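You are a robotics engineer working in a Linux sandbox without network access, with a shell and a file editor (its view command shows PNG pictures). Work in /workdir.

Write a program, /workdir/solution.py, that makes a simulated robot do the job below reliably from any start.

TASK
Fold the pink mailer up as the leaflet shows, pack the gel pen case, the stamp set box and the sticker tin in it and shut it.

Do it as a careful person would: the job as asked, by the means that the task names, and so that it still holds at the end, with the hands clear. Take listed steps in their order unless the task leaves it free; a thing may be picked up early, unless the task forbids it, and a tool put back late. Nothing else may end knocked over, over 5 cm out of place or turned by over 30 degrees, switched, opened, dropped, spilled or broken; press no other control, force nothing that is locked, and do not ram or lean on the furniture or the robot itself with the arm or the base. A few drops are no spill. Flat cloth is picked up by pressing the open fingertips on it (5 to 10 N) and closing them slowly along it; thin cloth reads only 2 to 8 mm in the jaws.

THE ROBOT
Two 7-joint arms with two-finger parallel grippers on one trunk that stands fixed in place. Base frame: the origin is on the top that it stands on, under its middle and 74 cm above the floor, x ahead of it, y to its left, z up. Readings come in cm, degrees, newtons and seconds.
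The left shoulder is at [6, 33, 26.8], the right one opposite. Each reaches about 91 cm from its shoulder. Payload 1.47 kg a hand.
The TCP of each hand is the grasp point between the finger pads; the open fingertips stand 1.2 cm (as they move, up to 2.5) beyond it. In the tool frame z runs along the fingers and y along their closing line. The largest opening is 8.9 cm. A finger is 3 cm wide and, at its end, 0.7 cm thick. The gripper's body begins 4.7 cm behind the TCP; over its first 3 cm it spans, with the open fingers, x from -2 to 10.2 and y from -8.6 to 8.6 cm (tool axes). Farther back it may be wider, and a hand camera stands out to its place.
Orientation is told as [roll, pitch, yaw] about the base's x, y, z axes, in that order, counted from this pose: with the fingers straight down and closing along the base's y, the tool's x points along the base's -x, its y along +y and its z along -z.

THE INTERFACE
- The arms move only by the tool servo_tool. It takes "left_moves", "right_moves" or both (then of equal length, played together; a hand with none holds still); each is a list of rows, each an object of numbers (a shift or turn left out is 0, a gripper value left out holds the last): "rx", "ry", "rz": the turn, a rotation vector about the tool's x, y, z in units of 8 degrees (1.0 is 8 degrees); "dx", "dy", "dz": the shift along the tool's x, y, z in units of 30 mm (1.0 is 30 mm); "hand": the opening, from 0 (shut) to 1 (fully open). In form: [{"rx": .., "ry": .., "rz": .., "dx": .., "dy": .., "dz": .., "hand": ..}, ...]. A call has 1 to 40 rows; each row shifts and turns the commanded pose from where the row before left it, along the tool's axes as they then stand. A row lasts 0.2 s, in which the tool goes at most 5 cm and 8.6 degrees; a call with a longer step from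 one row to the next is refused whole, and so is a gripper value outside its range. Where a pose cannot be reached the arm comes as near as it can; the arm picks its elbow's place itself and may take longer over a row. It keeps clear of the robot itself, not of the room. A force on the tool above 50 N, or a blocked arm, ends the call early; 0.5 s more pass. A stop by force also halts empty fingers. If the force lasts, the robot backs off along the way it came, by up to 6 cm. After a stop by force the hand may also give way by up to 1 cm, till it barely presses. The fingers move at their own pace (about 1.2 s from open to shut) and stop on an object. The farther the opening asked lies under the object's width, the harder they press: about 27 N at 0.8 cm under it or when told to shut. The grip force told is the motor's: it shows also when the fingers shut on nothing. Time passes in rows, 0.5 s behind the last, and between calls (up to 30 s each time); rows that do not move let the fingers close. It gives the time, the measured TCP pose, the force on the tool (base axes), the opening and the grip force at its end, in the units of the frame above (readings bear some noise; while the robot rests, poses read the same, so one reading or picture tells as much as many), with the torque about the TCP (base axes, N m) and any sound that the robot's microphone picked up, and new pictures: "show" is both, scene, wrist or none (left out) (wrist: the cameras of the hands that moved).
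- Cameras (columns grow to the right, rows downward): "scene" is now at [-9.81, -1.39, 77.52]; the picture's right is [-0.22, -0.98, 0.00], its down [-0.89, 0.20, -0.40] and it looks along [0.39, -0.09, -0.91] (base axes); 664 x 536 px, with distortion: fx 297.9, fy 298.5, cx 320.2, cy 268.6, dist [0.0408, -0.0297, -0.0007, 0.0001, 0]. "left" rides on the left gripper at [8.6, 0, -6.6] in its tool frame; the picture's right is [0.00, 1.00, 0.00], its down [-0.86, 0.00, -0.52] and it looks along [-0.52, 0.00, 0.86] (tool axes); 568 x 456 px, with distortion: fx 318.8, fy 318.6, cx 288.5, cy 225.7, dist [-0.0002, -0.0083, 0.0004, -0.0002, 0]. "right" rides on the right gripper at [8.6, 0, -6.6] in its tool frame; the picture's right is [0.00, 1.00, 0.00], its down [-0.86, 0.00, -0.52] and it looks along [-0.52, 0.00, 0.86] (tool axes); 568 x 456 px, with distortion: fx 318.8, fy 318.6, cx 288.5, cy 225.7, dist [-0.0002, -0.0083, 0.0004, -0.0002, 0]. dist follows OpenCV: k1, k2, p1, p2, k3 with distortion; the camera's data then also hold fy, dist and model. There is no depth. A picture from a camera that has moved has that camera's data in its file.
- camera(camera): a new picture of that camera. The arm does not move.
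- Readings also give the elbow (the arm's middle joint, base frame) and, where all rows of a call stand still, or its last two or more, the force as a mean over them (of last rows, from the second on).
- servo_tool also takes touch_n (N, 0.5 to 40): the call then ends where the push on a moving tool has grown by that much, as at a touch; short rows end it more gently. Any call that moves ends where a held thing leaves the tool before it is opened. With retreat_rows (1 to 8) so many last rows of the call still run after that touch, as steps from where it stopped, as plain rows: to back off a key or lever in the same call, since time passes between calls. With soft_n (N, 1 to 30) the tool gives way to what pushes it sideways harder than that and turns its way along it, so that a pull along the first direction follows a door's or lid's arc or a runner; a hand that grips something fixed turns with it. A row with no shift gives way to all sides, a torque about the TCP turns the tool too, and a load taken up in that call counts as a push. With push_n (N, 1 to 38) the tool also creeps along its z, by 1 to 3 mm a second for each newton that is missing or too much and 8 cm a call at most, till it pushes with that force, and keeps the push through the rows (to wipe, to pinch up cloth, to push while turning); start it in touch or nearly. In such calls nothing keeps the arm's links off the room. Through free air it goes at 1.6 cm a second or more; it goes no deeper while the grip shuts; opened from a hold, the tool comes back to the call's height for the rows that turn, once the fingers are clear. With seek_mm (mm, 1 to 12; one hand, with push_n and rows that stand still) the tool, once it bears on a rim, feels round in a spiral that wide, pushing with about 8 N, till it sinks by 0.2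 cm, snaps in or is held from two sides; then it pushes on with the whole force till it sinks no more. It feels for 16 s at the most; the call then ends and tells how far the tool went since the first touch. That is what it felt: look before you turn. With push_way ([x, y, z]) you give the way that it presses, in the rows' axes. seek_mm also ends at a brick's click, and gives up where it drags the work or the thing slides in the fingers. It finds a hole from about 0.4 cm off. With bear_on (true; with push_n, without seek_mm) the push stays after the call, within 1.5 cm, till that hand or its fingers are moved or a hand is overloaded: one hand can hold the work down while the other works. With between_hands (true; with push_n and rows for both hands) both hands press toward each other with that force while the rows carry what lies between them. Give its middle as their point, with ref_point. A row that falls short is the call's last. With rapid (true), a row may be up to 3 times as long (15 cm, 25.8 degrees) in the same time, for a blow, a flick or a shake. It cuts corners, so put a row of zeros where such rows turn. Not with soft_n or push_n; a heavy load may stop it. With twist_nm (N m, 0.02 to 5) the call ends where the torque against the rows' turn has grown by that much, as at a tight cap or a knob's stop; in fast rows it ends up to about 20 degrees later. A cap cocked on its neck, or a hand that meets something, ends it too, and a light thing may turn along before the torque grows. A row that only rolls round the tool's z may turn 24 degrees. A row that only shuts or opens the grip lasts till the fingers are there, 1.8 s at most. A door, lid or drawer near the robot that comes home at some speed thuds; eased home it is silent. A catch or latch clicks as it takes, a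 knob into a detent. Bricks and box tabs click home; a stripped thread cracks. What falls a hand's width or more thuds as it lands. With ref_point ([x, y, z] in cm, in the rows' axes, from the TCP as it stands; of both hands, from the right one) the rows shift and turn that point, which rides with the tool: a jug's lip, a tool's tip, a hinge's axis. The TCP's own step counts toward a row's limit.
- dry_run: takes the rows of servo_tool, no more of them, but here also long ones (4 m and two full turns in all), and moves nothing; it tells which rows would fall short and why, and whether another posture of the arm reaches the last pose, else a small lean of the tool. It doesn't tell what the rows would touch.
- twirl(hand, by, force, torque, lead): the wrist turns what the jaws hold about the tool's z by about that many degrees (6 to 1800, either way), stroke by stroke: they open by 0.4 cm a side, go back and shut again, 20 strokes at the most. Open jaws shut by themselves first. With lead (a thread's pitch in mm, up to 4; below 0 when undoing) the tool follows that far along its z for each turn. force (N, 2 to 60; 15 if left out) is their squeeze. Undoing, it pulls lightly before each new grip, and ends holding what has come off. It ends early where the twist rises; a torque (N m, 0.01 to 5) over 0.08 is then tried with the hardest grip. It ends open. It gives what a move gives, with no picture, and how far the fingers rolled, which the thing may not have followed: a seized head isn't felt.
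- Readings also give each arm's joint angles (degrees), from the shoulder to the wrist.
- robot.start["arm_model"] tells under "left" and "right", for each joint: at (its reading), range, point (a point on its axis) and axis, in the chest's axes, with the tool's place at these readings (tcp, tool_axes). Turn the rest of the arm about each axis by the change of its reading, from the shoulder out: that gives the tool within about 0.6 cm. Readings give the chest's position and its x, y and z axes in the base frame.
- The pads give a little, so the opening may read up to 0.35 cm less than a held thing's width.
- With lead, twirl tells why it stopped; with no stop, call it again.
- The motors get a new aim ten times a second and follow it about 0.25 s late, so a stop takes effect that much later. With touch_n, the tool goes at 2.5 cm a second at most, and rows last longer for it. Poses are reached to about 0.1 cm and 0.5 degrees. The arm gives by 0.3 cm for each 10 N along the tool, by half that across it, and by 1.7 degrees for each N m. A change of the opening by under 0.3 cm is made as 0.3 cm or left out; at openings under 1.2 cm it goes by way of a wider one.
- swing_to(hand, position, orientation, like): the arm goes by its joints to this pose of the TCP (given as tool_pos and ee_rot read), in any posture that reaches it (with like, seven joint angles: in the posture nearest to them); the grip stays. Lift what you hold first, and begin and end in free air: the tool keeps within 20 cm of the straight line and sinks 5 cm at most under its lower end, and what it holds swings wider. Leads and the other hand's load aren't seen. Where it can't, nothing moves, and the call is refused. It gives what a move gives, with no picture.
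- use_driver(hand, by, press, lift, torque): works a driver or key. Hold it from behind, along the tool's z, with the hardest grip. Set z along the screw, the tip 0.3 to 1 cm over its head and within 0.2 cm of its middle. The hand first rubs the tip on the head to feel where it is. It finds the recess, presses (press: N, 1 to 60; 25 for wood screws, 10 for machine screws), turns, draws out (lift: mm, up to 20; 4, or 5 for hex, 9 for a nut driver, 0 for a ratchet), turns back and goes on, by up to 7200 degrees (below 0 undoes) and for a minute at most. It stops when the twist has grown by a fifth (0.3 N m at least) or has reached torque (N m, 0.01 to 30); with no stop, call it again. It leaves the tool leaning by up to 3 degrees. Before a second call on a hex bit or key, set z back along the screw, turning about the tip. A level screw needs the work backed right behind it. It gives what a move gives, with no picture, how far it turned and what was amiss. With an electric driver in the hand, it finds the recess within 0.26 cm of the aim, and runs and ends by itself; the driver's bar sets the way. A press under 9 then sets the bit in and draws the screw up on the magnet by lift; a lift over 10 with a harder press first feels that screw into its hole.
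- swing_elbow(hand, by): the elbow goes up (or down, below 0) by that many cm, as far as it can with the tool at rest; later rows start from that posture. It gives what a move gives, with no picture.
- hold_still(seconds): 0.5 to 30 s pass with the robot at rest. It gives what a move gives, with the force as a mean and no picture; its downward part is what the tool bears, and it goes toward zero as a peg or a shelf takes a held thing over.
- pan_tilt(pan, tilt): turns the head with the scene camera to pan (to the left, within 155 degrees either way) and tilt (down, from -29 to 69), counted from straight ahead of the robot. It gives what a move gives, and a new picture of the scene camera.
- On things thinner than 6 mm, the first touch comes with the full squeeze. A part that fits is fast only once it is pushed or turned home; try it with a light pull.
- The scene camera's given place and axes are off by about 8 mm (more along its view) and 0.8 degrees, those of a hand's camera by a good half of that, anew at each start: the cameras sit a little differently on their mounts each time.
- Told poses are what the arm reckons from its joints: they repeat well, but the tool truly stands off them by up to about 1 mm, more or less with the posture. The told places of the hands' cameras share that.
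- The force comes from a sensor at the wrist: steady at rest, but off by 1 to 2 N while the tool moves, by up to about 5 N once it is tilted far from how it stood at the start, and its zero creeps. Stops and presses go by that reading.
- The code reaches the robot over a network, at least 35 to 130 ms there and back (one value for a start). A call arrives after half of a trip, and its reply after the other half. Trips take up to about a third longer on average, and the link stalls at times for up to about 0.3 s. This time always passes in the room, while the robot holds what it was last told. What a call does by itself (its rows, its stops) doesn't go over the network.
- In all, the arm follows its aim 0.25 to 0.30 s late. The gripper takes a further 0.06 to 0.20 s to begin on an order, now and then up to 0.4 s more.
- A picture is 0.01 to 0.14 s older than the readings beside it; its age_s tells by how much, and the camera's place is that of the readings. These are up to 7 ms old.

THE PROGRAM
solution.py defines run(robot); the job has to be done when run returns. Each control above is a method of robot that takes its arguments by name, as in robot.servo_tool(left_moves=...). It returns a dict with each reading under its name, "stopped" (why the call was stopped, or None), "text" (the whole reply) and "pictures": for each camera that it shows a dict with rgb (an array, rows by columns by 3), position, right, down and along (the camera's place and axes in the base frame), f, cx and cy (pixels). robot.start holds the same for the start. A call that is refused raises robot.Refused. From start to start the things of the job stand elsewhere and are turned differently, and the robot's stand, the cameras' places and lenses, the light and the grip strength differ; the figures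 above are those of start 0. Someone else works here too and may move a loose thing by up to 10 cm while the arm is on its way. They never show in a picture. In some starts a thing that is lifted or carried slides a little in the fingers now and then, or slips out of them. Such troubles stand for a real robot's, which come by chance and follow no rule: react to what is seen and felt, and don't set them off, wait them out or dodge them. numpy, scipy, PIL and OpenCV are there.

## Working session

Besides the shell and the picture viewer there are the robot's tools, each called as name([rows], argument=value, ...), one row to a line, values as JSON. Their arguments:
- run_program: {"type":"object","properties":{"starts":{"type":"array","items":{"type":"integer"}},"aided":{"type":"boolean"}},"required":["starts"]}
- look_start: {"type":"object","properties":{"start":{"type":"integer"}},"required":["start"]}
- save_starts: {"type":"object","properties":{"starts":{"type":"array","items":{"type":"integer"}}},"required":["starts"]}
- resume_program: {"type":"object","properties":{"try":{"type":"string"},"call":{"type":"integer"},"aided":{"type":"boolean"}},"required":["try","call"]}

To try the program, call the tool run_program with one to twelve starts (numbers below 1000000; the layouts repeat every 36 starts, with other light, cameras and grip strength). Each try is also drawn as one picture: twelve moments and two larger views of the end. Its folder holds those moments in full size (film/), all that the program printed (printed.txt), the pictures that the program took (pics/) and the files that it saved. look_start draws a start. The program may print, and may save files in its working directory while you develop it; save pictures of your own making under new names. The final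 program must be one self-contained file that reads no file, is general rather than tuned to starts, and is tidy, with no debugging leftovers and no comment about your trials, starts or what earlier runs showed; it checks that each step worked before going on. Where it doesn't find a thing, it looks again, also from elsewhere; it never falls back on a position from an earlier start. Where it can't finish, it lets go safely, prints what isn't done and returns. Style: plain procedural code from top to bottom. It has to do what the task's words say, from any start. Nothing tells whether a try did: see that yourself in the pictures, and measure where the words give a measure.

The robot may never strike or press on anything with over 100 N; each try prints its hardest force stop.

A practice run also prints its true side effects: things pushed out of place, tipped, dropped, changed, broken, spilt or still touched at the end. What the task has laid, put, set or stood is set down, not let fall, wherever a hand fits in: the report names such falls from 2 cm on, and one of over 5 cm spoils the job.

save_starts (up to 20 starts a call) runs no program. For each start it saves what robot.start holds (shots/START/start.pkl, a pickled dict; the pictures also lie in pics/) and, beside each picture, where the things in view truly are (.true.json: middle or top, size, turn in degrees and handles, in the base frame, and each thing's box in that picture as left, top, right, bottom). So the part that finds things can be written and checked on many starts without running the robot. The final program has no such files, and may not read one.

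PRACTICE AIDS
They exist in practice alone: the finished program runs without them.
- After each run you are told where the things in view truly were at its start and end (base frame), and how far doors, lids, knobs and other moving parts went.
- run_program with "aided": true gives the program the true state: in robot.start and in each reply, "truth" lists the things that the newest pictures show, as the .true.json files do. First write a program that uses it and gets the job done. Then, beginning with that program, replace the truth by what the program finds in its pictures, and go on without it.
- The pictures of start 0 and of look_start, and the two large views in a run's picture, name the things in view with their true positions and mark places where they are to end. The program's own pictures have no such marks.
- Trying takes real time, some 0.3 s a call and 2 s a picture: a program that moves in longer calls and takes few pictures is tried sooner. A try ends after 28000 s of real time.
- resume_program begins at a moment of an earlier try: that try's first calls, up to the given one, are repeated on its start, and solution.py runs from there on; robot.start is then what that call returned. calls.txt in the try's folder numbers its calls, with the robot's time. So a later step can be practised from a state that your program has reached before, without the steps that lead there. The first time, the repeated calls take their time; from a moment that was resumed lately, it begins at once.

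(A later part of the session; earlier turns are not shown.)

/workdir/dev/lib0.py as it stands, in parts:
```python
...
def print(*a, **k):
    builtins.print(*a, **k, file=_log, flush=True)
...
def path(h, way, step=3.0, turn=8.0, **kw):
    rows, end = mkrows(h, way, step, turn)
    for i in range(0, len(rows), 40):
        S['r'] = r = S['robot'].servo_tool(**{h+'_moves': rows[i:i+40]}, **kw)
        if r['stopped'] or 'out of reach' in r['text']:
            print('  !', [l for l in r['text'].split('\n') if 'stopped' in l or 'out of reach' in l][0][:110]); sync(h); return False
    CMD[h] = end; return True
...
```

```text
truly, at the start (base frame, cm): pink mailer middle [29.1, -21.7, 0.2], turned 73.0 degrees; gel pen case middle [24.7, 10.6, 1.4], turned 154.0 degrees; pink mailer inside top [28.8, -21.6, 0.3], turned 73.0 degrees; stamp set box middle [28.4, 18.3, 1.5], turned 154.0 degrees; sticker tin middle [32.1, 25.9, 1.4], turned 154.0 degrees; pink mailer right front ear middle [41.1, -13.1, 0.2], turned to -0.0 degrees (shut 90.0, open 0.0); pink mailer front wall middle [37.8, -24.4, 0.2], turned to 0.0 degrees (shut 90.0, open 0.0); pink mailer right outer wall middle [32.9, -9.4, 0.2], turned to -0.0 degrees (shut 90.0, open 0.0); pink mailer right wall top middle [34.0, -5.8, 0.2], turned to 0.0 degrees (shut 90.0, open 0.0); order board middle [28.4, 18.3, 0.3], turned 154.0 degrees; pink mailer right inner wall middle [35.0, -2.4, 0.2], turned to 0.0 degrees (shut 90.0, open 0.0); pink mailer left front ear middle [34.3, -35.6, 0.2], turned to -0.0 degrees (shut 90.0, open 0.0); pink mailer right back ear middle [24.0, -7.8, 0.2], turned to 0.0 degrees (shut 90.0, open 0.0); pink mailer back wall middle [20.4, -19.1, 0.2], turned to -0.0 degrees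 (shut 90.0, open 0.0); pink mailer left outer wall middle [25.4, -34.1, 0.2], turned to -0.0 degrees (shut 90.0, open 0.0); pink mailer left wall top middle [24.3, -37.7, 0.2], turned to 0.0 degrees (shut 90.0, open 0.0)
truly, at the end (base frame, cm): pink mailer middle [42.5, -22.6, 0.2], turned 86.0 degrees; gel pen case middle [43.7, -22.7, 1.1], turned 87.0 degrees; pink mailer inside top [42.1, -22.6, 0.3], turned 86.0 degrees; stamp set box middle [43.0, -22.7, 2.8], turned 87.0 degrees; sticker tin middle [42.5, -22.6, 4.4], turned 87.0 degrees; pink mailer right wall top middle [43.1, -13.4, 6.9], turned to 86.2 degrees (shut 90.0, open 0.0); pink mailer right lid wing middle [42.8, -14.4, 4.3], turned to 95.3 degrees (shut 90.0, open 0.0); pink mailer right inner wall middle [43.1, -13.8, 3.6], turned to 93.2 degrees (shut 90.0, open 0.0); pink mailer right outer wall middle [43.1, -13.0, 3.5], turned to 89.6 degrees (shut 90.0, open 0.0); pink mailer lid middle [42.3, -22.6, 6.8], turned to 91.3 degrees (shut 90.0, open 0.0); pink mailer tuck flap middle [47.9, -23.0, 3.7], turned to 88.3 degrees (shut 90.0, open 0.0); pink mailer back wall middle [36.7, -22.2, 3.5], turned to 89.4 degrees (shut 90.0, open 0.0); pink mailer front wall middle [48.2, -23.0, 3.5], turned to 90.3 degrees (shut 90.0, open 0.0); pink mailer left wall top middle [41.9, -31.9, 6.9], turned to 88.6 degrees (shut 90.0, open 0.0); pink mailer left outer wall middle [41.9, -32.2, 3.5], turned to 89.6 degrees (shut 90.0, open 0.0); pink mailer left lid wing middle [41.7, -30.7, 4.3], turned to 98.1 degrees (shut 90.0, open 0.0)
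truly, parts that move: pink mailer right front ear turns from 90 (shut) to 0 (open) degrees: -0 at the start, -0 to 164.3 on the way, 89.5 at the end; pink mailer front wall turns from 90 (shut) to 0 (open) degrees: 0 at the start, -43 to 91.1 on the way, 90.3 at the end; pink mailer right outer wall turns from 90 (shut) to 0 (open) degrees: -0 at the start, -0.7 to 90.4 on the way, 89.6 at the end; pink mailer right wall top turns from 90 (shut) to 0 (open) degrees: 0 at the start, 0 to 87.7 on the way, 86.2 at the end; pink mailer right inner wall turns from 90 (shut) to 0 (open) degrees: 0 at the start, 0 to 109.3 on the way, 93.2 at the end; pink mailer left front ear turns from 90 (shut) to 0 (open) degrees: -0 at the start, -0 to 164.4 on the way, 89.5 at the end; pink mailer right back ear turns from 90 (shut) to 0 (open) degrees: 0 at the start, 0 to 159.8 on the way, 89.5 at the end; pink mailer back wall turns from 90 (shut) to 0 (open) degrees: -0 at the start, -0 to 137.2 on the way, 89.4 at the end
Done: the mailer is folded, packed and shut.

start 372659: the program ran to its end; ended at 580 s after 310 calls; force stops 0; side effects: none; picture: runs/123_start372659/film.png
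truly, at the start (base frame, cm): pink mailer middle [23.2, -31.0, 0.2], turned 122.0 degrees; gel pen case middle [27.1, 6.7, 1.4], turned -155.0 degrees; pink mailer inside top [22.9, -31.2, 0.3], turned 122.0 degrees; stamp set box middle [23.6, 14.4, 1.5], turned -155.0 degrees; sticker tin middle [20.0, 22.1, 1.4], turned -155.0 degrees; pink mailer left front ear middle [37.1, -36.2, 0.2], turned to -0.0 degrees (shut 90.0, open 0.0); pink mailer left inner wall middle [34.0, -48.1, 0.2], turned to 0.0 degrees (shut 90.0, open 0.0); pink mailer left wall top middle [32.1, -45.1, 0.2], turned to 0.0 degrees (shut 90.0, open 0.0); pink mailer left outer wall middle [30.1, -41.9, 0.2], turned to -0.0 degrees (shut 90.0, open 0.0); pink mailer front wall middle [30.9, -26.1, 0.2], turned to 0.0 degrees (shut 90.0, open 0.0); order board middle [23.6, 14.4, 0.3], turned -155.0 degrees; pink mailer right front ear middle [24.5, -16.2, 0.2], turned to -0.0 degrees (shut 90.0, open 0.0); pink mailer back wall middle [15.5, -35.9, 0.2], turned to -0.0 degrees (shut 90.0, open 0.0); pink mailer right outer wall middle [16.3, -20.1, 0.2], turned to -0.0 degrees (shut 90.0, open 0.0); pink mailer lid middle [7.9, -40.6, 0.2], turned to -0.0 degrees (shut 90.0, open 0.0)
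truly, at the end (base frame, cm): pink mailer middle [39.0, -24.1, 0.2], turned 87.0 degrees; gel pen case middle [40.1, -24.4, 1.1], turned -92.0 degrees; stamp set box middle [39.5, -24.4, 2.8], turned -93.0 degrees; sticker tin middle [39.3, -24.0, 4.4], turned -92.0 degrees; pink mailer right wall top middle [39.4, -14.8, 6.9], turned to 82.9 degrees (shut 90.0, open 0.0); pink mailer right lid wing middle [39.2, -15.8, 4.2], turned to 94.4 degrees (shut 90.0, open 0.0); pink mailer right inner wall middle [39.4, -15.2, 3.6], turned to 96.4 degrees (shut 90.0, open 0.0); pink mailer right outer wall middle [39.5, -14.5, 3.5], turned to 89.6 degrees (shut 90.0, open 0.0); pink mailer lid middle [38.9, -24.1, 6.6], turned to 91.5 degrees (shut 90.0, open 0.0); pink mailer tuck flap middle [44.4, -24.4, 3.4], turned to 88.1 degrees (shut 90.0, open 0.0); pink mailer front wall middle [44.7, -24.4, 3.5], turned to 89.7 degrees (shut 90.0, open 0.0); pink mailer back wall middle [33.3, -23.8, 3.5], turned to 90.7 degrees (shut 90.0, open 0.0); pink mailer left wall top middle [38.5, -33.3, 6.9], turned to 88.8 degrees (shut 90.0, open 0.0); pink mailer left outer wall middle [38.5, -33.7, 3.5], turned to 89.6 degrees (shut 90.0, open 0.0); pink mailer left inner wall middle [38.5, -33.0, 3.6], turned to 90.6 degrees (shut 90.0, open 0.0); pink mailer left lid wing middle [38.4, -32.1, 4.2], turned to 99.5 degrees (shut 90.0, open 0.0)
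truly, parts that move: pink mailer left front ear turns from 90 (shut) to 0 (open) degrees: -0 at the start, -0 to 166 on the way, 89.5 at the end; pink mailer left inner wall turns from 90 (shut) to 0 (open) degrees: 0 at the start, 0 to 108.8 on the way, 90.6 at the end; pink mailer left wall top turns from 90 (shut) to 0 (open) degrees: 0 at the start, 0 to 90.8 on the way, 88.8 at the end; pink mailer left outer wall turns from 90 (shut) to 0 (open) degrees: -0 at the start, -1.5 to 90 on the way, 89.6 at the end; pink mailer front wall turns from 90 (shut) to 0 (open) degrees: 0 at the start, -44.3 to 91 on the way, 89.7 at the end; pink mailer right front ear turns from 90 (shut) to 0 (open) degrees: -0 at the start, -0 to 165.5 on the way, 89.5 at the end; pink mailer back wall turns from 90 (shut) to 0 (open) degrees: -0 at the start, -0 to 137.2 on the way, 90.7 at the end; pink mailer right outer wall turns from 90 (shut) to 0 (open) degrees: -0 at the start, -1.6 to 90.4 on the way, 89.6 at the end
Done: the mailer is folded, packed and shut.

start 570612: the program ran to its end; ended at 633 s after 351 calls; force stops 1, the hardest at 50 N; side effects: none; picture: runs/123_start570612/film.png
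truly, at the start (base frame, cm): pink mailer middle [25.8, -23.4, 0.2], turned 56.0 degrees; gel pen case middle [28.9, 13.4, 1.4], turned -175.0 degrees; pink mailer inside top [25.4, -23.1, 0.3], turned 56.0 degrees; stamp set box middle [28.1, 21.8, 1.5], turned -175.0 degrees; sticker tin middle [27.3, 30.3, 1.4], turned -175.0 degrees; order board middle [28.1, 21.8, 0.3], turned -175.0 degrees; pink mailer right inner wall middle [37.0, -6.5, 0.2], turned to 0.0 degrees (shut 90.0, open 0.0); pink mailer right front ear middle [39.8, -18.5, 0.2], turned to -0.0 degrees (shut 90.0, open 0.0); pink mailer right outer wall middle [32.9, -12.6, 0.2], turned to -0.0 degrees (shut 90.0, open 0.0); pink mailer right wall top middle [35.0, -9.5, 0.2], turned to 0.0 degrees (shut 90.0, open 0.0); pink mailer front wall middle [33.3, -28.4, 0.2], turned to 0.0 degrees (shut 90.0, open 0.0); pink mailer right back ear middle [24.8, -8.6, 0.2], turned to 0.0 degrees (shut 90.0, open 0.0); pink mailer back wall middle [18.2, -18.3, 0.2], turned to -0.0 degrees (shut 90.0, open 0.0); pink mailer right lid wing middle [16.8, -4.3, 0.2], turned to 0.0 degrees (shut 90.0, open 0.0); pink mailer left front ear middle [26.7, -38.2, 0.2], turned to -0.0 degrees (shut 90.0, open 0.0); pink mailer left outer wall middle [18.6, -34.2, 0.2], turned to -0.0 degrees (shut 90.0, open 0.0)
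truly, at the end (base frame, cm): pink mailer middle [38.6, -20.0, 0.2], turned 86.0 degrees; gel pen case middle [39.6, -20.2, 1.1], turned -94.0 degrees; pink mailer inside top [38.2, -20.0, 0.3], turned 86.0 degrees; stamp set box middle [39.1, -20.0, 2.8], turned -94.0 degrees; sticker tin middle [38.5, -20.2, 4.4], turned -94.0 degrees; pink mailer right wall top middle [39.2, -10.8, 6.9], turned to 86.4 degrees (shut 90.0, open 0.0); pink mailer right lid wing middle [38.9, -11.8, 4.3], turned to 95.7 degrees (shut 90.0, open 0.0); pink mailer lid middle [38.4, -20.0, 6.8], turned to 91.4 degrees (shut 90.0, open 0.0); pink mailer right inner wall middle [39.2, -11.2, 3.6], turned to 93.0 degrees (shut 90.0, open 0.0); pink mailer right outer wall middle [39.3, -10.4, 3.5], turned to 89.6 degrees (shut 90.0, open 0.0); pink mailer left wall top middle [37.9, -29.3, 6.9], turned to 87.6 degrees (shut 90.0, open 0.0); pink mailer tuck flap middle [44.0, -20.4, 3.6], turned to 88.1 degrees (shut 90.0, open 0.0); pink mailer back wall middle [32.8, -19.6, 3.5], turned to 89.6 degrees (shut 90.0, open 0.0); pink mailer front wall middle [44.3, -20.4, 3.5], turned to 90.3 degrees (shut 90.0, open 0.0); pink mailer left outer wall middle [37.9, -29.6, 3.5], turned to 89.6 degrees (shut 90.0, open 0.0); pink mailer left lid wing middle [37.7, -28.1, 4.3], turned to 96.8 degrees (shut 90.0, open 0.0)
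truly, parts that move: pink mailer right inner wall turns from 90 (shut) to 0 (open) degrees: 0 at the start, 0 to 109.6 on the way, 93 at the end; pink mailer right front ear turns from 90 (shut) to 0 (open) degrees: -0 at the start, -0 to 162.6 on the way, 89.5 at the end; pink mailer right outer wall turns from 90 (shut) to 0 (open) degrees: -0 at the start, -0.6 to 90.4 on the way, 89.6 at the end; pink mailer right wall top turns from 90 (shut) to 0 (open) degrees: 0 at the start, 0 to 88.2 on the way, 86.4 at the end; pink mailer front wall turns from 90 (shut) to 0 (open) degrees: 0 at the start, -42.5 to 91.2 on the way, 90.3 at the end; pink mailer right back ear turns from 90 (shut) to 0 (open) degrees: 0 at the start, 0 to 160.2 on the way, 89.5 at the end; pink mailer back wall turns from 90 (shut) to 0 (open) degrees: -0 at the start, -0 to 137 on the way, 89.6 at the end; pink mailer right lid wing turns from 90 (shut) to 0 (open) degrees: 0 at the start, 0 to 165.3 on the way, 95.7 at the end
Done: the mailer is folded, packed and shut.

start 947620: the program ran to its end; ended at 876 s after 578 calls; force stops 6, the hardest at 63 N; side effects: none; picture: runs/123_start947620/film.png
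truly, at the start (base frame, cm): pink mailer middle [36.3, -36.5, 0.2], turned 127.0 degrees; gel pen case middle [31.9, -6.4, 1.4], turned -100.0 degrees; pink mailer inside top [35.9, -36.7, 0.3], turned 127.0 degrees; stamp set box middle [23.6, -4.9, 1.5], turned -100.0 degrees; sticker tin middle [15.2, -3.4, 1.4], turned -100.0 degrees; pink mailer right front ear middle [36.4, -21.6, 0.2], turned to -0.0 degrees (shut 90.0, open 0.0); pink mailer left back ear middle [36.1, -51.3, 0.2], turned to 0.0 degrees (shut 90.0, open 0.0); pink mailer left outer wall middle [44.0, -46.9, 0.2], turned to -0.0 degrees (shut 90.0, open 0.0); pink mailer left wall top middle [46.2, -49.8, 0.2], turned to -0.0 degrees (shut 90.0, open 0.0); order board middle [23.6, -4.9, 0.3], turned -100.0 degrees; pink mailer left lid wing middle [28.3, -56.0, 0.2], turned to 0.0 degrees (shut 90.0, open 0.0); pink mailer left inner wall middle [48.3, -52.7, 0.2], turned to 0.0 degrees (shut 90.0, open 0.0); pink mailer back wall middle [28.9, -41.9, 0.2], turned to -0.0 degrees (shut 90.0, open 0.0); pink mailer front wall middle [43.5, -31.0, 0.2], turned to 0.0 degrees (shut 90.0, open 0.0); pink mailer right inner wall middle [24.2, -20.2, 0.2], turned to 0.0 degrees (shut 90.0, open 0.0); pink mailer lid middle [21.8, -47.2, 0.2], turned to -0.0 degrees (shut 90.0, open 0.0)
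truly, at the end (base frame, cm): pink mailer middle [42.2, -29.6, 0.2], turned 78.0 degrees; gel pen case middle [32.4, -4.9, 1.4], turned -96.0 degrees; pink mailer inside top [41.9, -29.5, 0.3], turned 78.0 degrees; stamp set box middle [24.0, -4.0, 1.5], turned -96.0 degrees; sticker tin middle [15.5, -3.1, 1.4], turned -96.0 degrees; pink mailer right inner wall middle [44.6, -18.3, 8.3], turned to 22.0 degrees (shut 90.0, open 0.0); pink mailer left lid wing middle [29.7, -38.2, 11.3], turned to 1.3 degrees (shut 90.0, open 0.0); pink mailer right lid wing middle [34.1, -16.7, 11.2], turned to 0.4 degrees (shut 90.0, open 0.0); pink mailer right wall top middle [45.1, -16.1, 5.6], turned to 60.5 degrees (shut 90.0, open 0.0); pink mailer lid middle [31.9, -27.5, 11.2], turned to -21.2 degrees (shut 90.0, open 0.0); pink mailer tuck flap middle [27.0, -26.4, 18.2], turned to -0.0 degrees (shut 90.0, open 0.0); pink mailer right front ear middle [49.6, -22.0, 4.3], turned to 95.6 degrees (shut 90.0, open 0.0); pink mailer left front ear middle [45.8, -39.8, 4.3], turned to 90.5 degrees (shut 90.0, open 0.0); pink mailer right back ear middle [40.2, -19.8, 3.9], turned to 90.7 degrees (shut 90.0, open 0.0); pink mailer left back ear middle [36.4, -37.9, 3.9], turned to 89.7 degrees (shut 90.0, open 0.0); pink mailer right outer wall middle [44.6, -18.1, 2.7], turned to 49.2 degrees (shut 90.0, open 0.0)
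truly, parts that move: pink mailer right front ear turns from 90 (shut) to 0 (open) degrees: -0 at the start, -0 to 165.7 on the way, 95.6 at the end; pink mailer left back ear turns from 90 (shut) to 0 (open) degrees: 0 at the start, -0.5 to 157.3 on the way, 89.7 at the end; pink mailer left outer wall turns from 90 (shut) to 0 (open) degrees: -0 at the start, -2 to 2.7 on the way, 0.3 at the end; pink mailer left wall top turns from 90 (shut) to 0 (open) degrees: -0 at the start, -0.1 to 1.3 on the way, 0.8 at the end; pink mailer left lid wing turns from 90 (shut) to 0 (open) degrees: 0 at the start, 0 to 1.5 on the way, 1.3 at the end; pink mailer left inner wall turns from 90 (shut) to 0 (open) degrees: 0 at the start, -0.1 to 1.1 on the way, 0.7 at the end; pink mailer back wall turns from 90 (shut) to 0 (open) degrees: -0 at the start, -0 to 137.5 on the way, 76 at the end; pink mailer front wall turns from 90 (shut) to 0 (open) degrees: 0 at the start, -44.5 to 92.4 on the way, 53.5 at the end
Not done: folding the mailer, packing it, shutting it; the left hand could not go its way.

start 917172: the program ran to its end; ended at 563 s after 317 calls; force stops 0; side effects: none; picture: runs/123_start917172/film.png
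truly, at the start (base frame, cm): pink mailer middle [28.9, -28.5, 0.2], turned 125.0 degrees; gel pen case middle [19.2, 17.6, 1.4], turned 33.0 degrees; pink mailer inside top [28.6, -28.7, 0.3], turned 125.0 degrees; stamp set box middle [23.9, 10.5, 1.5], turned 33.0 degrees; sticker tin middle [28.6, 3.4, 1.4], turned 33.0 degrees; pink mailer left inner wall middle [40.5, -45.1, 0.2], turned to 0.0 degrees (shut 90.0, open 0.0); pink mailer left wall top middle [38.4, -42.1, 0.2], turned to 0.0 degrees (shut 90.0, open 0.0); pink mailer left outer wall middle [36.3, -39.1, 0.2], turned to -0.0 degrees (shut 90.0, open 0.0); pink mailer left front ear middle [43.0, -33.0, 0.2], turned to -0.0 degrees (shut 90.0, open 0.0); pink mailer right front ear middle [29.5, -13.7, 0.2], turned to -0.0 degrees (shut 90.0, open 0.0); order board middle [23.9, 10.5, 0.3], turned 33.0 degrees; pink mailer front wall middle [36.4, -23.3, 0.2], turned to 0.0 degrees (shut 90.0, open 0.0); pink mailer back wall middle [21.4, -33.7, 0.2], turned to -0.0 degrees (shut 90.0, open 0.0); pink mailer right outer wall middle [21.5, -17.9, 0.2], turned to -0.0 degrees (shut 90.0, open 0.0); pink mailer right wall top middle [19.4, -14.8, 0.2], turned to 0.0 degrees (shut 90.0, open 0.0); pink mailer lid middle [14.1, -38.8, 0.2], turned to -0.0 degrees (shut 90.0, open 0.0)
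truly, at the end (base frame, cm): pink mailer middle [44.1, -28.6, 0.2], turned 89.0 degrees; pink mailer inside top [43.7, -28.6, 0.3], turned 89.0 degrees; stamp set box middle [44.9, -29.1, 2.8], turned 85.0 degrees; sticker tin middle [44.2, -28.6, 4.4], turned 86.0 degrees; pink mailer right wall top middle [44.3, -19.3, 6.9], turned to 83.9 degrees (shut 90.0, open 0.0); pink mailer right lid wing middle [44.1, -20.4, 4.2], turned to 95.0 degrees (shut 90.0, open 0.0); pink mailer right inner wall middle [44.3, -19.7, 3.6], turned to 95.4 degrees (shut 90.0, open 0.0); pink mailer right outer wall middle [44.3, -19.0, 3.5], turned to 89.6 degrees (shut 90.0, open 0.0); pink mailer lid middle [44.0, -28.6, 6.7], turned to 91.5 degrees (shut 90.0, open 0.0); pink mailer tuck flap middle [49.6, -28.7, 3.6], turned to 88.1 degrees (shut 90.0, open 0.0); pink mailer back wall middle [38.4, -28.5, 3.5], turned to 90.0 degrees (shut 90.0, open 0.0); pink mailer front wall middle [49.9, -28.7, 3.5], turned to 90.4 degrees (shut 90.0, open 0.0); pink mailer left wall top middle [43.9, -37.9, 6.9], turned to 85.6 degrees (shut 90.0, open 0.0); pink mailer left outer wall middle [43.9, -38.2, 3.5], turned to 89.6 degrees (shut 90.0, open 0.0); pink mailer left lid wing middle [43.7, -36.6, 4.3], turned to 99.1 degrees (shut 90.0, open 0.0); pink mailer left inner wall middle [43.9, -37.5, 3.6], turned to 93.8 degrees (shut 90.0, open 0.0)
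truly, parts that move: pink mailer left inner wall turns from 90 (shut) to 0 (open) degrees: 0 at the start, 0 to 109.3 on the way, 93.8 at the end; pink mailer left wall top turns from 90 (shut) to 0 (open) degrees: 0 at the start, 0 to 86.5 on the way, 85.6 at the end; pink mailer left outer wall turns from 90 (shut) to 0 (open) degrees: -0 at the start, -2 to 90 on the way, 89.6 at the end; pink mailer left front ear turns from 90 (shut) to 0 (open) degrees: -0 at the start, -0 to 166 on the way, 89.5 at the end; pink mailer right front ear turns from 90 (shut) to 0 (open) degrees: -0 at the start, -0 to 164.1 on the way, 89.5 at the end; pink mailer front wall turns from 90 (shut) to 0 (open) degrees: 0 at the start, -43.5 to 91 on the way, 90.4 at the end; pink mailer back wall turns from 90 (shut) to 0 (open) degrees: -0 at the start, -0 to 137.2 on the way, 90 at the end; pink mailer right outer wall turns from 90 (shut) to 0 (open) degrees: -0 at the start, -1.5 to 90.5 on the way, 89.6 at the end
Done: the mailer is folded, packed and shut.

start 712339: the program ran to its end; ended at 616 s after 330 calls; force stops 0; side effects: none; picture: runs/123_start712339/film.png
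truly, at the start (base frame, cm): pink mailer middle [37.1, -55.3, 0.2], turned 104.0 degrees; gel pen case middle [19.3, -21.3, 1.4], turned 163.0 degrees; pink mailer inside top [36.7, -55.4, 0.3], turned 104.0 degrees; stamp set box middle [21.7, -13.1, 1.5], turned 163.0 degrees; sticker tin middle [24.1, -5.0, 1.4], turned 163.0 degrees; pink mailer front wall middle [45.9, -53.1, 0.2], turned to 0.0 degrees (shut 90.0, open 0.0); pink mailer right front ear middle [43.0, -41.7, 0.2], turned to -0.0 degrees (shut 90.0, open 0.0); pink mailer right outer wall middle [34.0, -42.7, 0.2], turned to -0.0 degrees (shut 90.0, open 0.0); pink mailer right wall top middle [33.1, -39.1, 0.2], turned to 0.0 degrees (shut 90.0, open 0.0); pink mailer back wall middle [28.2, -57.5, 0.2], turned to -0.0 degrees (shut 90.0, open 0.0); pink mailer right inner wall middle [32.2, -35.6, 0.2], turned to 0.0 degrees (shut 90.0, open 0.0); burnisher middle [41.5, 19.0, 1.2], turned 94.0 degrees; pink mailer left front ear middle [48.6, -64.6, 0.2], turned to -0.0 degrees (shut 90.0, open 0.0); pink mailer left outer wall middle [40.2, -67.8, 0.2], turned to -0.0 degrees (shut 90.0, open 0.0); order board middle [21.7, -13.1, 0.3], turned 163.0 degrees; pink mailer left back ear middle [31.2, -68.9, 0.2], turned to 0.0 degrees (shut 90.0, open 0.0)
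truly, at the end (base frame, cm): pink mailer middle [42.4, -46.3, 0.2], turned 99.0 degrees; gel pen case middle [43.5, -46.2, 1.1], turned -81.0 degrees; stamp set box middle [42.9, -46.0, 2.8], turned -80.0 degrees; sticker tin middle [42.5, -46.2, 4.4], turned -81.0 degrees; pink mailer right wall top middle [41.0, -37.1, 6.9], turned to 87.8 degrees (shut 90.0, open 0.0); pink mailer left wall top middle [43.8, -55.5, 6.9], turned to 86.0 degrees (shut 90.0, open 0.0); pink mailer left outer wall middle [43.8, -55.8, 3.5], turned to 89.6 degrees (shut 90.0, open 0.0); pink mailer right lid wing middle [40.9, -38.2, 4.3], turned to 94.4 degrees (shut 90.0, open 0.0); pink mailer lid middle [42.2, -46.3, 6.8], turned to 91.4 degrees (shut 90.0, open 0.0); pink mailer left inner wall middle [43.7, -55.1, 3.6], turned to 93.4 degrees (shut 90.0, open 0.0); pink mailer left lid wing middle [43.4, -54.3, 4.3], turned to 98.2 degrees (shut 90.0, open 0.0); pink mailer left back ear middle [40.6, -55.9, 3.4], turned to 89.5 degrees (shut 90.0, open 0.0); pink mailer left front ear middle [46.9, -55.0, 3.3], turned to 89.5 degrees (shut 90.0, open 0.0); pink mailer right inner wall middle [41.0, -37.5, 3.6], turned to 91.6 degrees (shut 90.0, open 0.0); pink mailer right outer wall middle [40.9, -36.8, 3.5], turned to 89.6 degrees (shut 90.0, open 0.0); pink mailer tuck flap middle [47.7, -45.5, 3.6], turned to 88.1 degrees (shut 90.0, open 0.0)
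truly, parts that move: pink mailer front wall turns from 90 (shut) to 0 (open) degrees: 0 at the start, -45.1 to 91.1 on the way, 90.6 at the end; pink mailer right front ear turns from 90 (shut) to 0 (open) degrees: -0 at the start, -0 to 163.5 on the way, 89.5 at the end; pink mailer right outer wall turns from 90 (shut) to 0 (open) degrees: -0 at the start, -1.5 to 90.4 on the way, 89.6 at the end; pink mailer right wall top turns from 90 (shut) to 0 (open) degrees: 0 at the start, 0 to 90.6 on the way, 87.8 at the end; pink mailer back wall turns from 90 (shut) to 0 (open) degrees: -0 at the start, -0.1 to 137.5 on the way, 89.6 at the end; pink mailer right inner wall turns from 90 (shut) to 0 (open) degrees: 0 at the start, 0 to 107.6 on the way, 91.6 at the end; pink mailer left front ear turns from 90 (shut) to 0 (open) degrees: -0 at the start, -0 to 164.6 on the way, 89.5 at the end; pink mailer left outer wall turns from 90 (shut) to 0 (open) degrees: -0 at the start, -2.2 to 90.2 on the way, 89.6 at the end
Done: the mailer is folded, packed and shut.
```

View /workdir/runs/123_start947620/film.png

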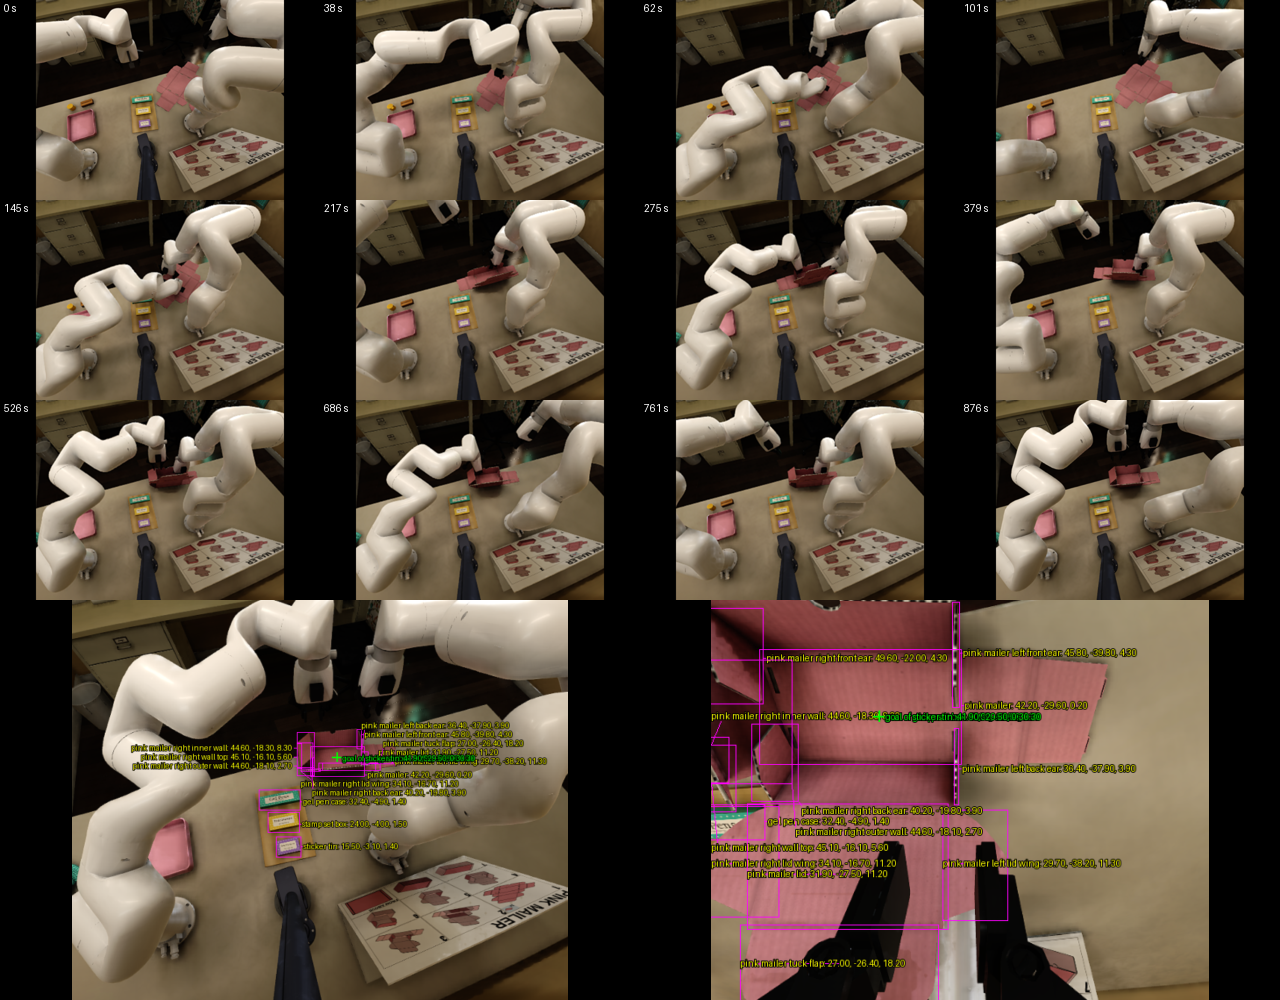

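```bash
cd /workdir; ls runs/123_start947620 runs/123_start947620/pics | head -80; grep -v "servo_tool$" runs/123_start947620/calls.txt | tail -60 | cut -c1-200; ls -d runs/1[01]*_start* runs/12*_start* runs/09*_start* | awk -F'start' '{ if ($2%36==28) print }'
```

```text
runs/123_start947620:
calls.txt
film
film.png
pics
printed.txt
solution.py

runs/123_start947620/pics:
000_left.json
000_left.png
000_right.json
000_right.png
000_scene.json
000_scene.png
004_left.json
004_left.png
007_right.json
007_right.png
009_left.json
009_left.png
012_right.json
012_right.png
018_right.json
018_right.png
020_right.json
020_right.png
029_left.json
029_left.png
033_right.json
033_right.png
045_right.json
045_right.png
062_right.json
062_right.png
066_right.json
066_right.png
074_right.json
074_right.png
079_right.json
079_right.png
082_right.json
082_right.png
084_left.json
084_left.png
087_left.json
087_left.png
091_right.json
091_right.png
102_right.json
102_right.png
122_left.json
122_left.png
152_left.json
152_left.png
161_left.json
161_left.png
172_right.json
172_right.png
181_right.json
181_right.png
201_left.json
201_left.png
236_left.json
236_left.png
257_left.json
257_left.png
280_left.json
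280_left.png
288_right.json
288_right.png
299_left.json
299_left.png
301_left.json
301_left.png
315_right.json
315_right.png
318_right.json
318_right.png
345_left.json
61 113.6 s camera
63 116.9 s camera
65 120.2 s camera
67 123.5 s camera
70 130.5 s camera
80 139.9 s camera
97 173.0 s camera
113 204.3 s hold_still
121 217.4 s swing_to
123 219.0 s camera
125 231.1 s hold_still
127 239.0 s hold_still
130 243.8 s camera
140 260.0 s camera
142 267.0 s hold_still
144 275.0 s hold_still
148 285.1 s camera
166 306.1 s camera
168 314.6 s hold_still
199 341.1 s camera
220 357.6 s camera
242 375.7 s camera
249 384.6 s camera
259 405.9 s camera
261 407.1 s camera
272 426.4 s swing_to
274 427.8 s camera
277 434.6 s camera
301 464.0 s swing_to
303 466.2 s camera
305 473.2 s hold_still
315 483.0 s camera
321 491.4 s camera
350 536.3 s camera
358 554.3 s camera
368 570.3 s camera
371 577.0 s camera
392 601.0 s camera
394 608.8 s hold_still
405 619.4 s camera
411 628.1 s camera
423 645.7 s camera
431 662.6 s camera
441 678.8 s camera
445 689.2 s swing_to
447 690.6 s camera
468 714.4 s camera
470 722.3 s hold_still
481 732.7 s camera
490 740.6 s camera
496 749.9 s camera
508 767.8 s camera
516 785.9 s camera
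526 802.0 s camera
529 808.7 s camera
551 835.6 s swing_to
553 837.2 s camera
555 845.1 s hold_still
566 855.7 s camera
572 865.1 s camera
runs/109_start460
runs/113_start532
runs/114_start532
runs/116_start192016
runs/118_start568
runs/119_start371332
runs/123_start947620
```

```bash
cd /workdir; ls runs/123_start947620/pics/*.png | xargs -n1 basename | tr '\n' ' '; python3 - <<'EOF'
import cv2,numpy as np,glob,os
fs=sorted(glob.glob('/workdir/runs/123_start947620/pics/*.png'))
fs=[f for f in fs if 150<int(os.path.basename(f)[:3])<460][:16]
ims=[]
for f in fs:
    im=cv2.resize(cv2.imread(f),(426,342)); cv2.putText(im,os.path.basename(f),(5,20),0,0.6,(0,255,255),2); ims.append(im)
while len(ims)%4: ims.append(np.zeros_like(ims[0]))
cv2.imwrite('/workdir/v/a.png',np.vstack([np.hstack(ims[i:i+4]) for i in range(0,len(ims),4)]))
EOF
sed -n 195,280p runs/123_start947620/calls.txt | awk '{printf "%s %s %s | ", $1,$2,substr($4,1,3)}'
```

```text
000_left.png 000_right.png 000_scene.png 004_left.png 007_right.png 009_left.png 012_right.png 018_right.png 020_right.png 029_left.png 033_right.png 045_right.png 062_right.png 066_right.png 074_right.png 079_right.png 082_right.png 084_left.png 087_left.png 091_right.png 102_right.png 122_left.png 152_left.png 161_left.png 172_right.png 181_right.png 201_left.png 236_left.png 257_left.png 280_left.png 288_right.png 299_left.png 301_left.png 315_right.png 318_right.png 345_left.png 358_left.png 364_left.png 395_right.png 404_left.png 414_right.png 417_right.png 439_left.png 453_left.png 459_left.png 471_right.png 480_left.png 490_right.png 497_right.png 518_left.png 532_left.png 541_left.png 547_left.png 560_right.png 568_left.png 579_right.png 582_right.png 606_left.png 620_left.png 626_left.png 195 337.3 ser | 196 338.1 ser | 197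 339.5 ser | 198 341.1 ser | 199 341.1 cam | 200 342.0 ser | 201 342.8 ser | 202 343.5 ser | 203 344.3 ser | 204 345.1 ser | 205 345.9 ser | 206 346.6 ser | 207 347.4 ser | 208 348.2 ser | 209 349.0 ser | 210 349.8 ser | 211 350.5 ser | 212 351.3 ser | 213 352.1 ser | 214 352.9 ser | 215 353.6 ser | 216 354.4 ser | 217 355.2 ser | 218 356.6 ser | 219 357.6 ser | 220 357.6 cam | 221 359.3 ser | 222 360.1 ser | 223 360.9 ser | 224 361.6 ser | 225 362.4 ser | 226 363.2 ser | 227 364.0 ser | 228 364.8 ser | 229 365.5 ser | 230 366.3 ser | 231 367.1 ser | 232 367.9 ser | 233 368.6 ser | 234 369.4 ser | 235 370.2 ser | 236 371.0 ser | 237 371.7 ser | 238 372.5 ser | 239 373.3 ser | 240 374.7 ser | 241 375.6 ser | 242 375.7 cam | 243 377.5 ser | 244 378.9 ser | 245 380.2 ser | 246 381.4 ser | 247 383.6 ser | 248 384.6 ser | 249 384.6 cam | 250 390.0 ser | 251 390.9 ser | 252 392.3 ser | 253 393.8 ser | 254 394.8 ser | 255 397.4 ser | 256 402.9 ser | 257 404.9 ser | 258 405.9 ser | 259 405.9 cam | 260 407.0 ser | 261 407.1 cam | 262 410.9 ser | 263 411.9 ser | 264 413.1 ser | 265 414.7 ser | 266 415.6 ser | 267 416.4 ser | 268 417.8 ser | 269 419.0 ser | 270 422.8 ser | 271 424.2 ser | 272 426.4 swi | 273 427.8 ser | 274 427.8 cam | 275 433.0 ser | 276 434.6 ser | 277 434.6 cam | 278 436.8 ser | 279 439.8 ser | 280 441.1 ser | 
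```

View /workdir/v/a.png

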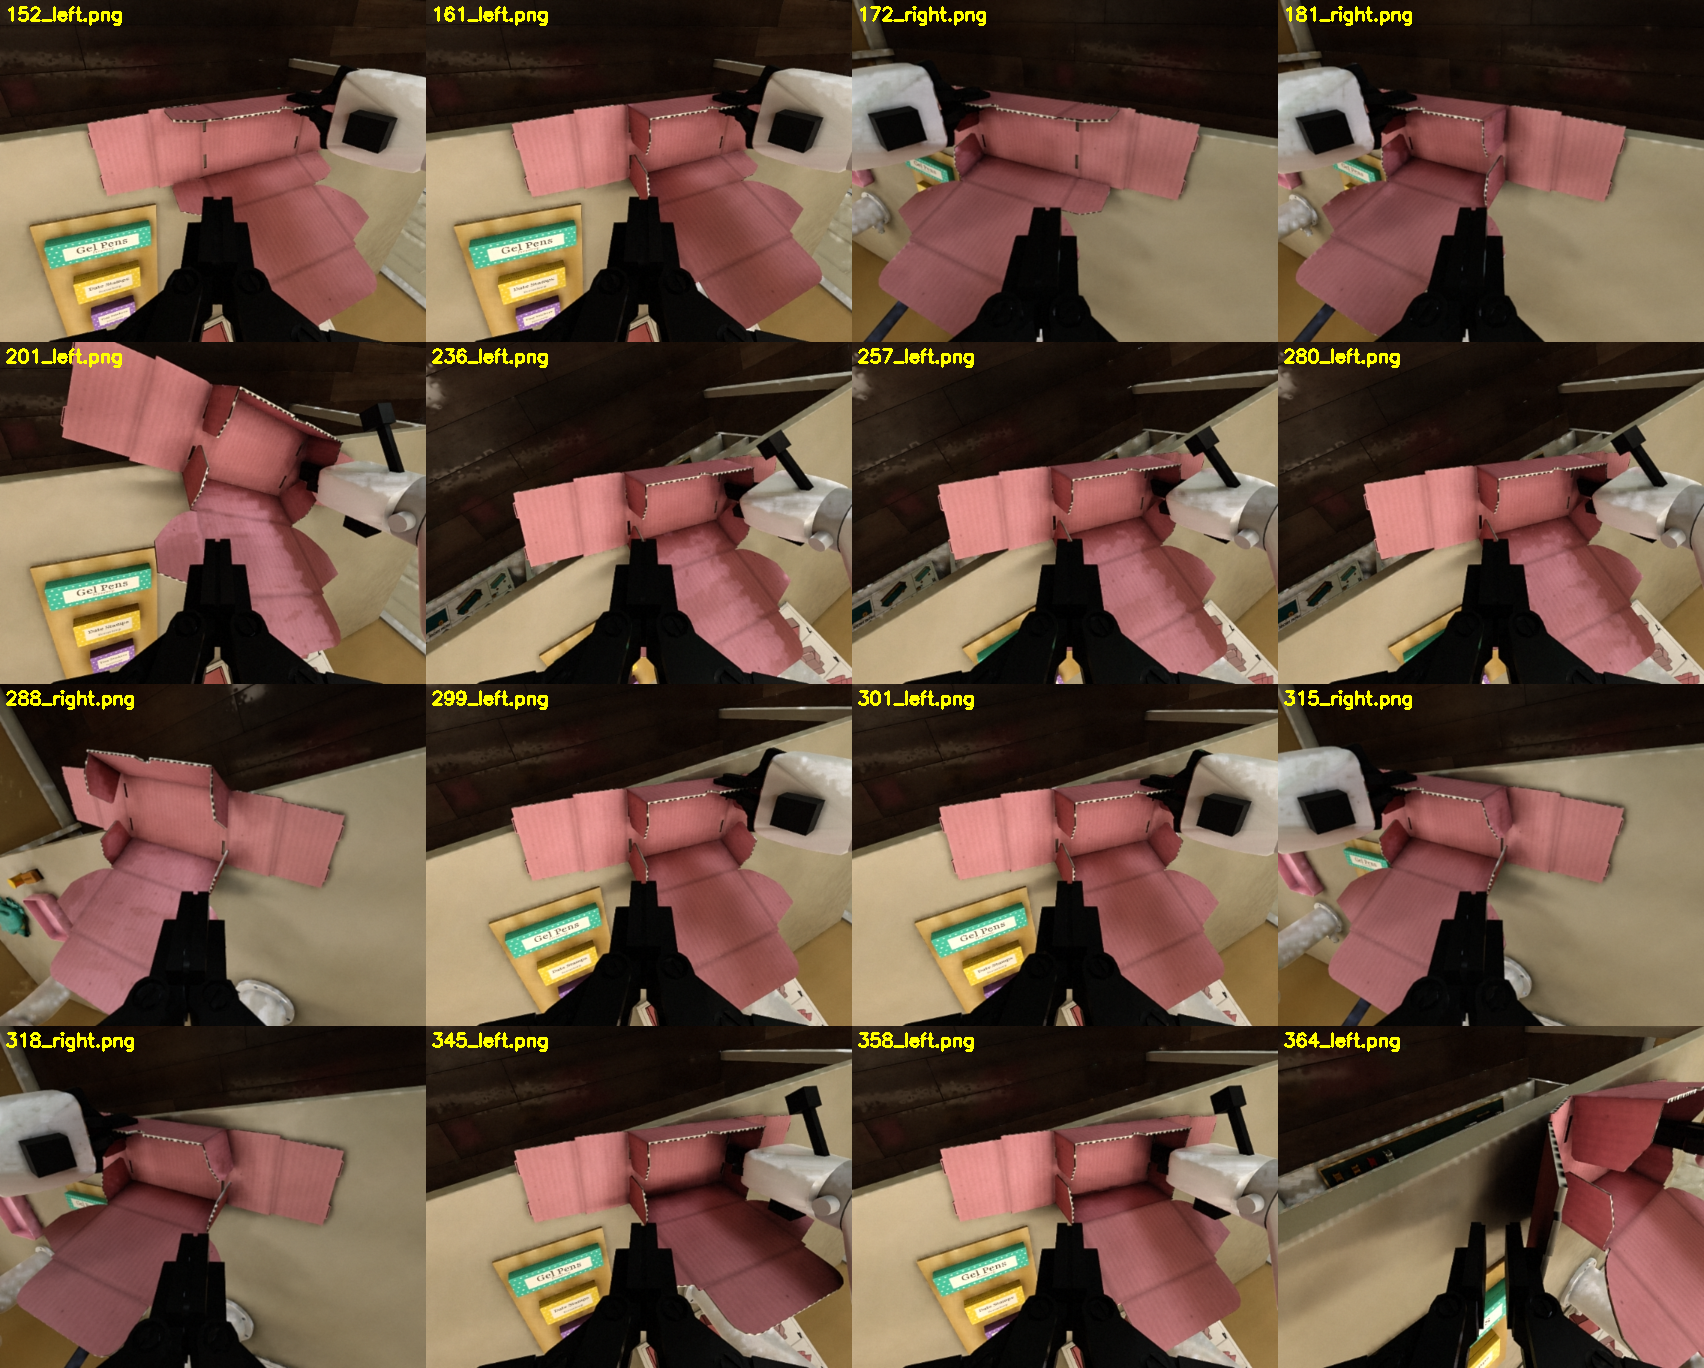

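```bash
cd /workdir; python3 - <<'EOF'
import cv2,numpy as np,glob,os
fs=sorted(glob.glob('/workdir/runs/123_start947620/pics/*.png'))
fs=[f for f in fs if 360<int(os.path.basename(f)[:3])<560][:15]
g=sorted(glob.glob('/workdir/runs/119_start371332/pics/*_left.png')); print([os.path.basename(x) for x in g])
ims=[]
for f in fs:
    im=cv2.resize(cv2.imread(f),(426,342)); cv2.putText(im,os.path.basename(f),(5,20),0,0.6,(0,255,255),2); ims.append(im)
while len(ims)%4: ims.append(np.zeros_like(ims[0]))
cv2.imwrite('/workdir/v/a.png',np.vstack([np.hstack(ims[i:i+4]) for i in range(0,len(ims),4)]))
EOF
sed -n 315,372p runs/123_start947620/calls.txt | awk '{printf "%s %s %s | ", $1,$2,substr($4,1,3)}'; echo; sed -n '/== fold_ears right/,/== pinch_side/p' runs/119_start371332/log.txt | cut -c1-150
```

```text
['000_left.png', '004_left.png', '009_left.png', '029_left.png', '067_left.png', '098_left.png', '100_left.png', '105_left.png', '114_left.png', '153_left.png', '164_left.png', '171_left.png', '235_left.png', '311_left.png', '315_left.png']
315 483.0 cam | 316 485.0 ser | 317 486.4 ser | 318 488.3 ser | 319 490.4 ser | 320 491.3 ser | 321 491.4 cam | 322 493.6 ser | 323 498.8 ser | 324 500.2 ser | 325 501.0 ser | 326 502.3 ser | 327 503.7 ser | 328 505.0 ser | 329 505.9 ser | 330 506.7 ser | 331 507.7 ser | 332 508.8 ser | 333 509.8 ser | 334 510.7 ser | 335 511.5 ser | 336 512.3 ser | 337 513.2 ser | 338 514.0 ser | 339 514.8 ser | 340 523.0 ser | 341 524.9 ser | 342 526.0 ser | 343 527.0 ser | 344 529.2 ser | 345 530.7 ser | 346 531.9 ser | 347 533.1 ser | 348 535.3 ser | 349 536.2 ser | 350 536.3 cam | 351 540.9 ser | 352 541.9 ser | 353 543.1 ser | 354 544.7 ser | 355 545.6 ser | 356 548.2 ser | 357 554.2 ser | 358 554.3 cam | 359 558.6 ser | 360 559.6 ser | 361 560.8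 ser | 362 562.3 ser | 363 563.3 ser | 364 564.1 ser | 365 565.5 ser | 366 566.6 ser | 367 570.2 ser | 368 570.3 cam | 369 575.4 ser | 370 576.9 ser | 371 577.0 cam | 372 578.6 ser | 
[191s c101] == fold_ears right
[215s c109] look r ok 0.62 moved(-0.2 -0.5 -1) back=81 | true (0.2 -0.1 z1.0 y1 t5) lo=5 back=80
[215s c109] == take_ears right
[231s c122]   pressed 10 10 0.09 0.95
[232s c123] == bend_lid_back left
[236s c125] look l ok 0.93 moved(0.3 0.4 -0) back=88 | true (0.0 -0.2 z0.2 y1 t0) back=85
[248s c132]   pressed 4 8 0.07 0.73
[251s c135] look l ok 0.94 moved(-0.1 0.1 0) back=91 lid=-26 | true (0.0 -0.2 z0.2 y0 t0) back=87 lid=-22
[251s c135] == roll_side left
[256s c138]   under 10.5 0.7
[260s c141]   side share 0.71
[260s c141]   sticks out 25951 0
[260s c141]   sticks out 4740 0
[268s c144] side left width 0.92 clicks 0
[282s c156]   clicks 2
[282s c156] == pinch_side left
```

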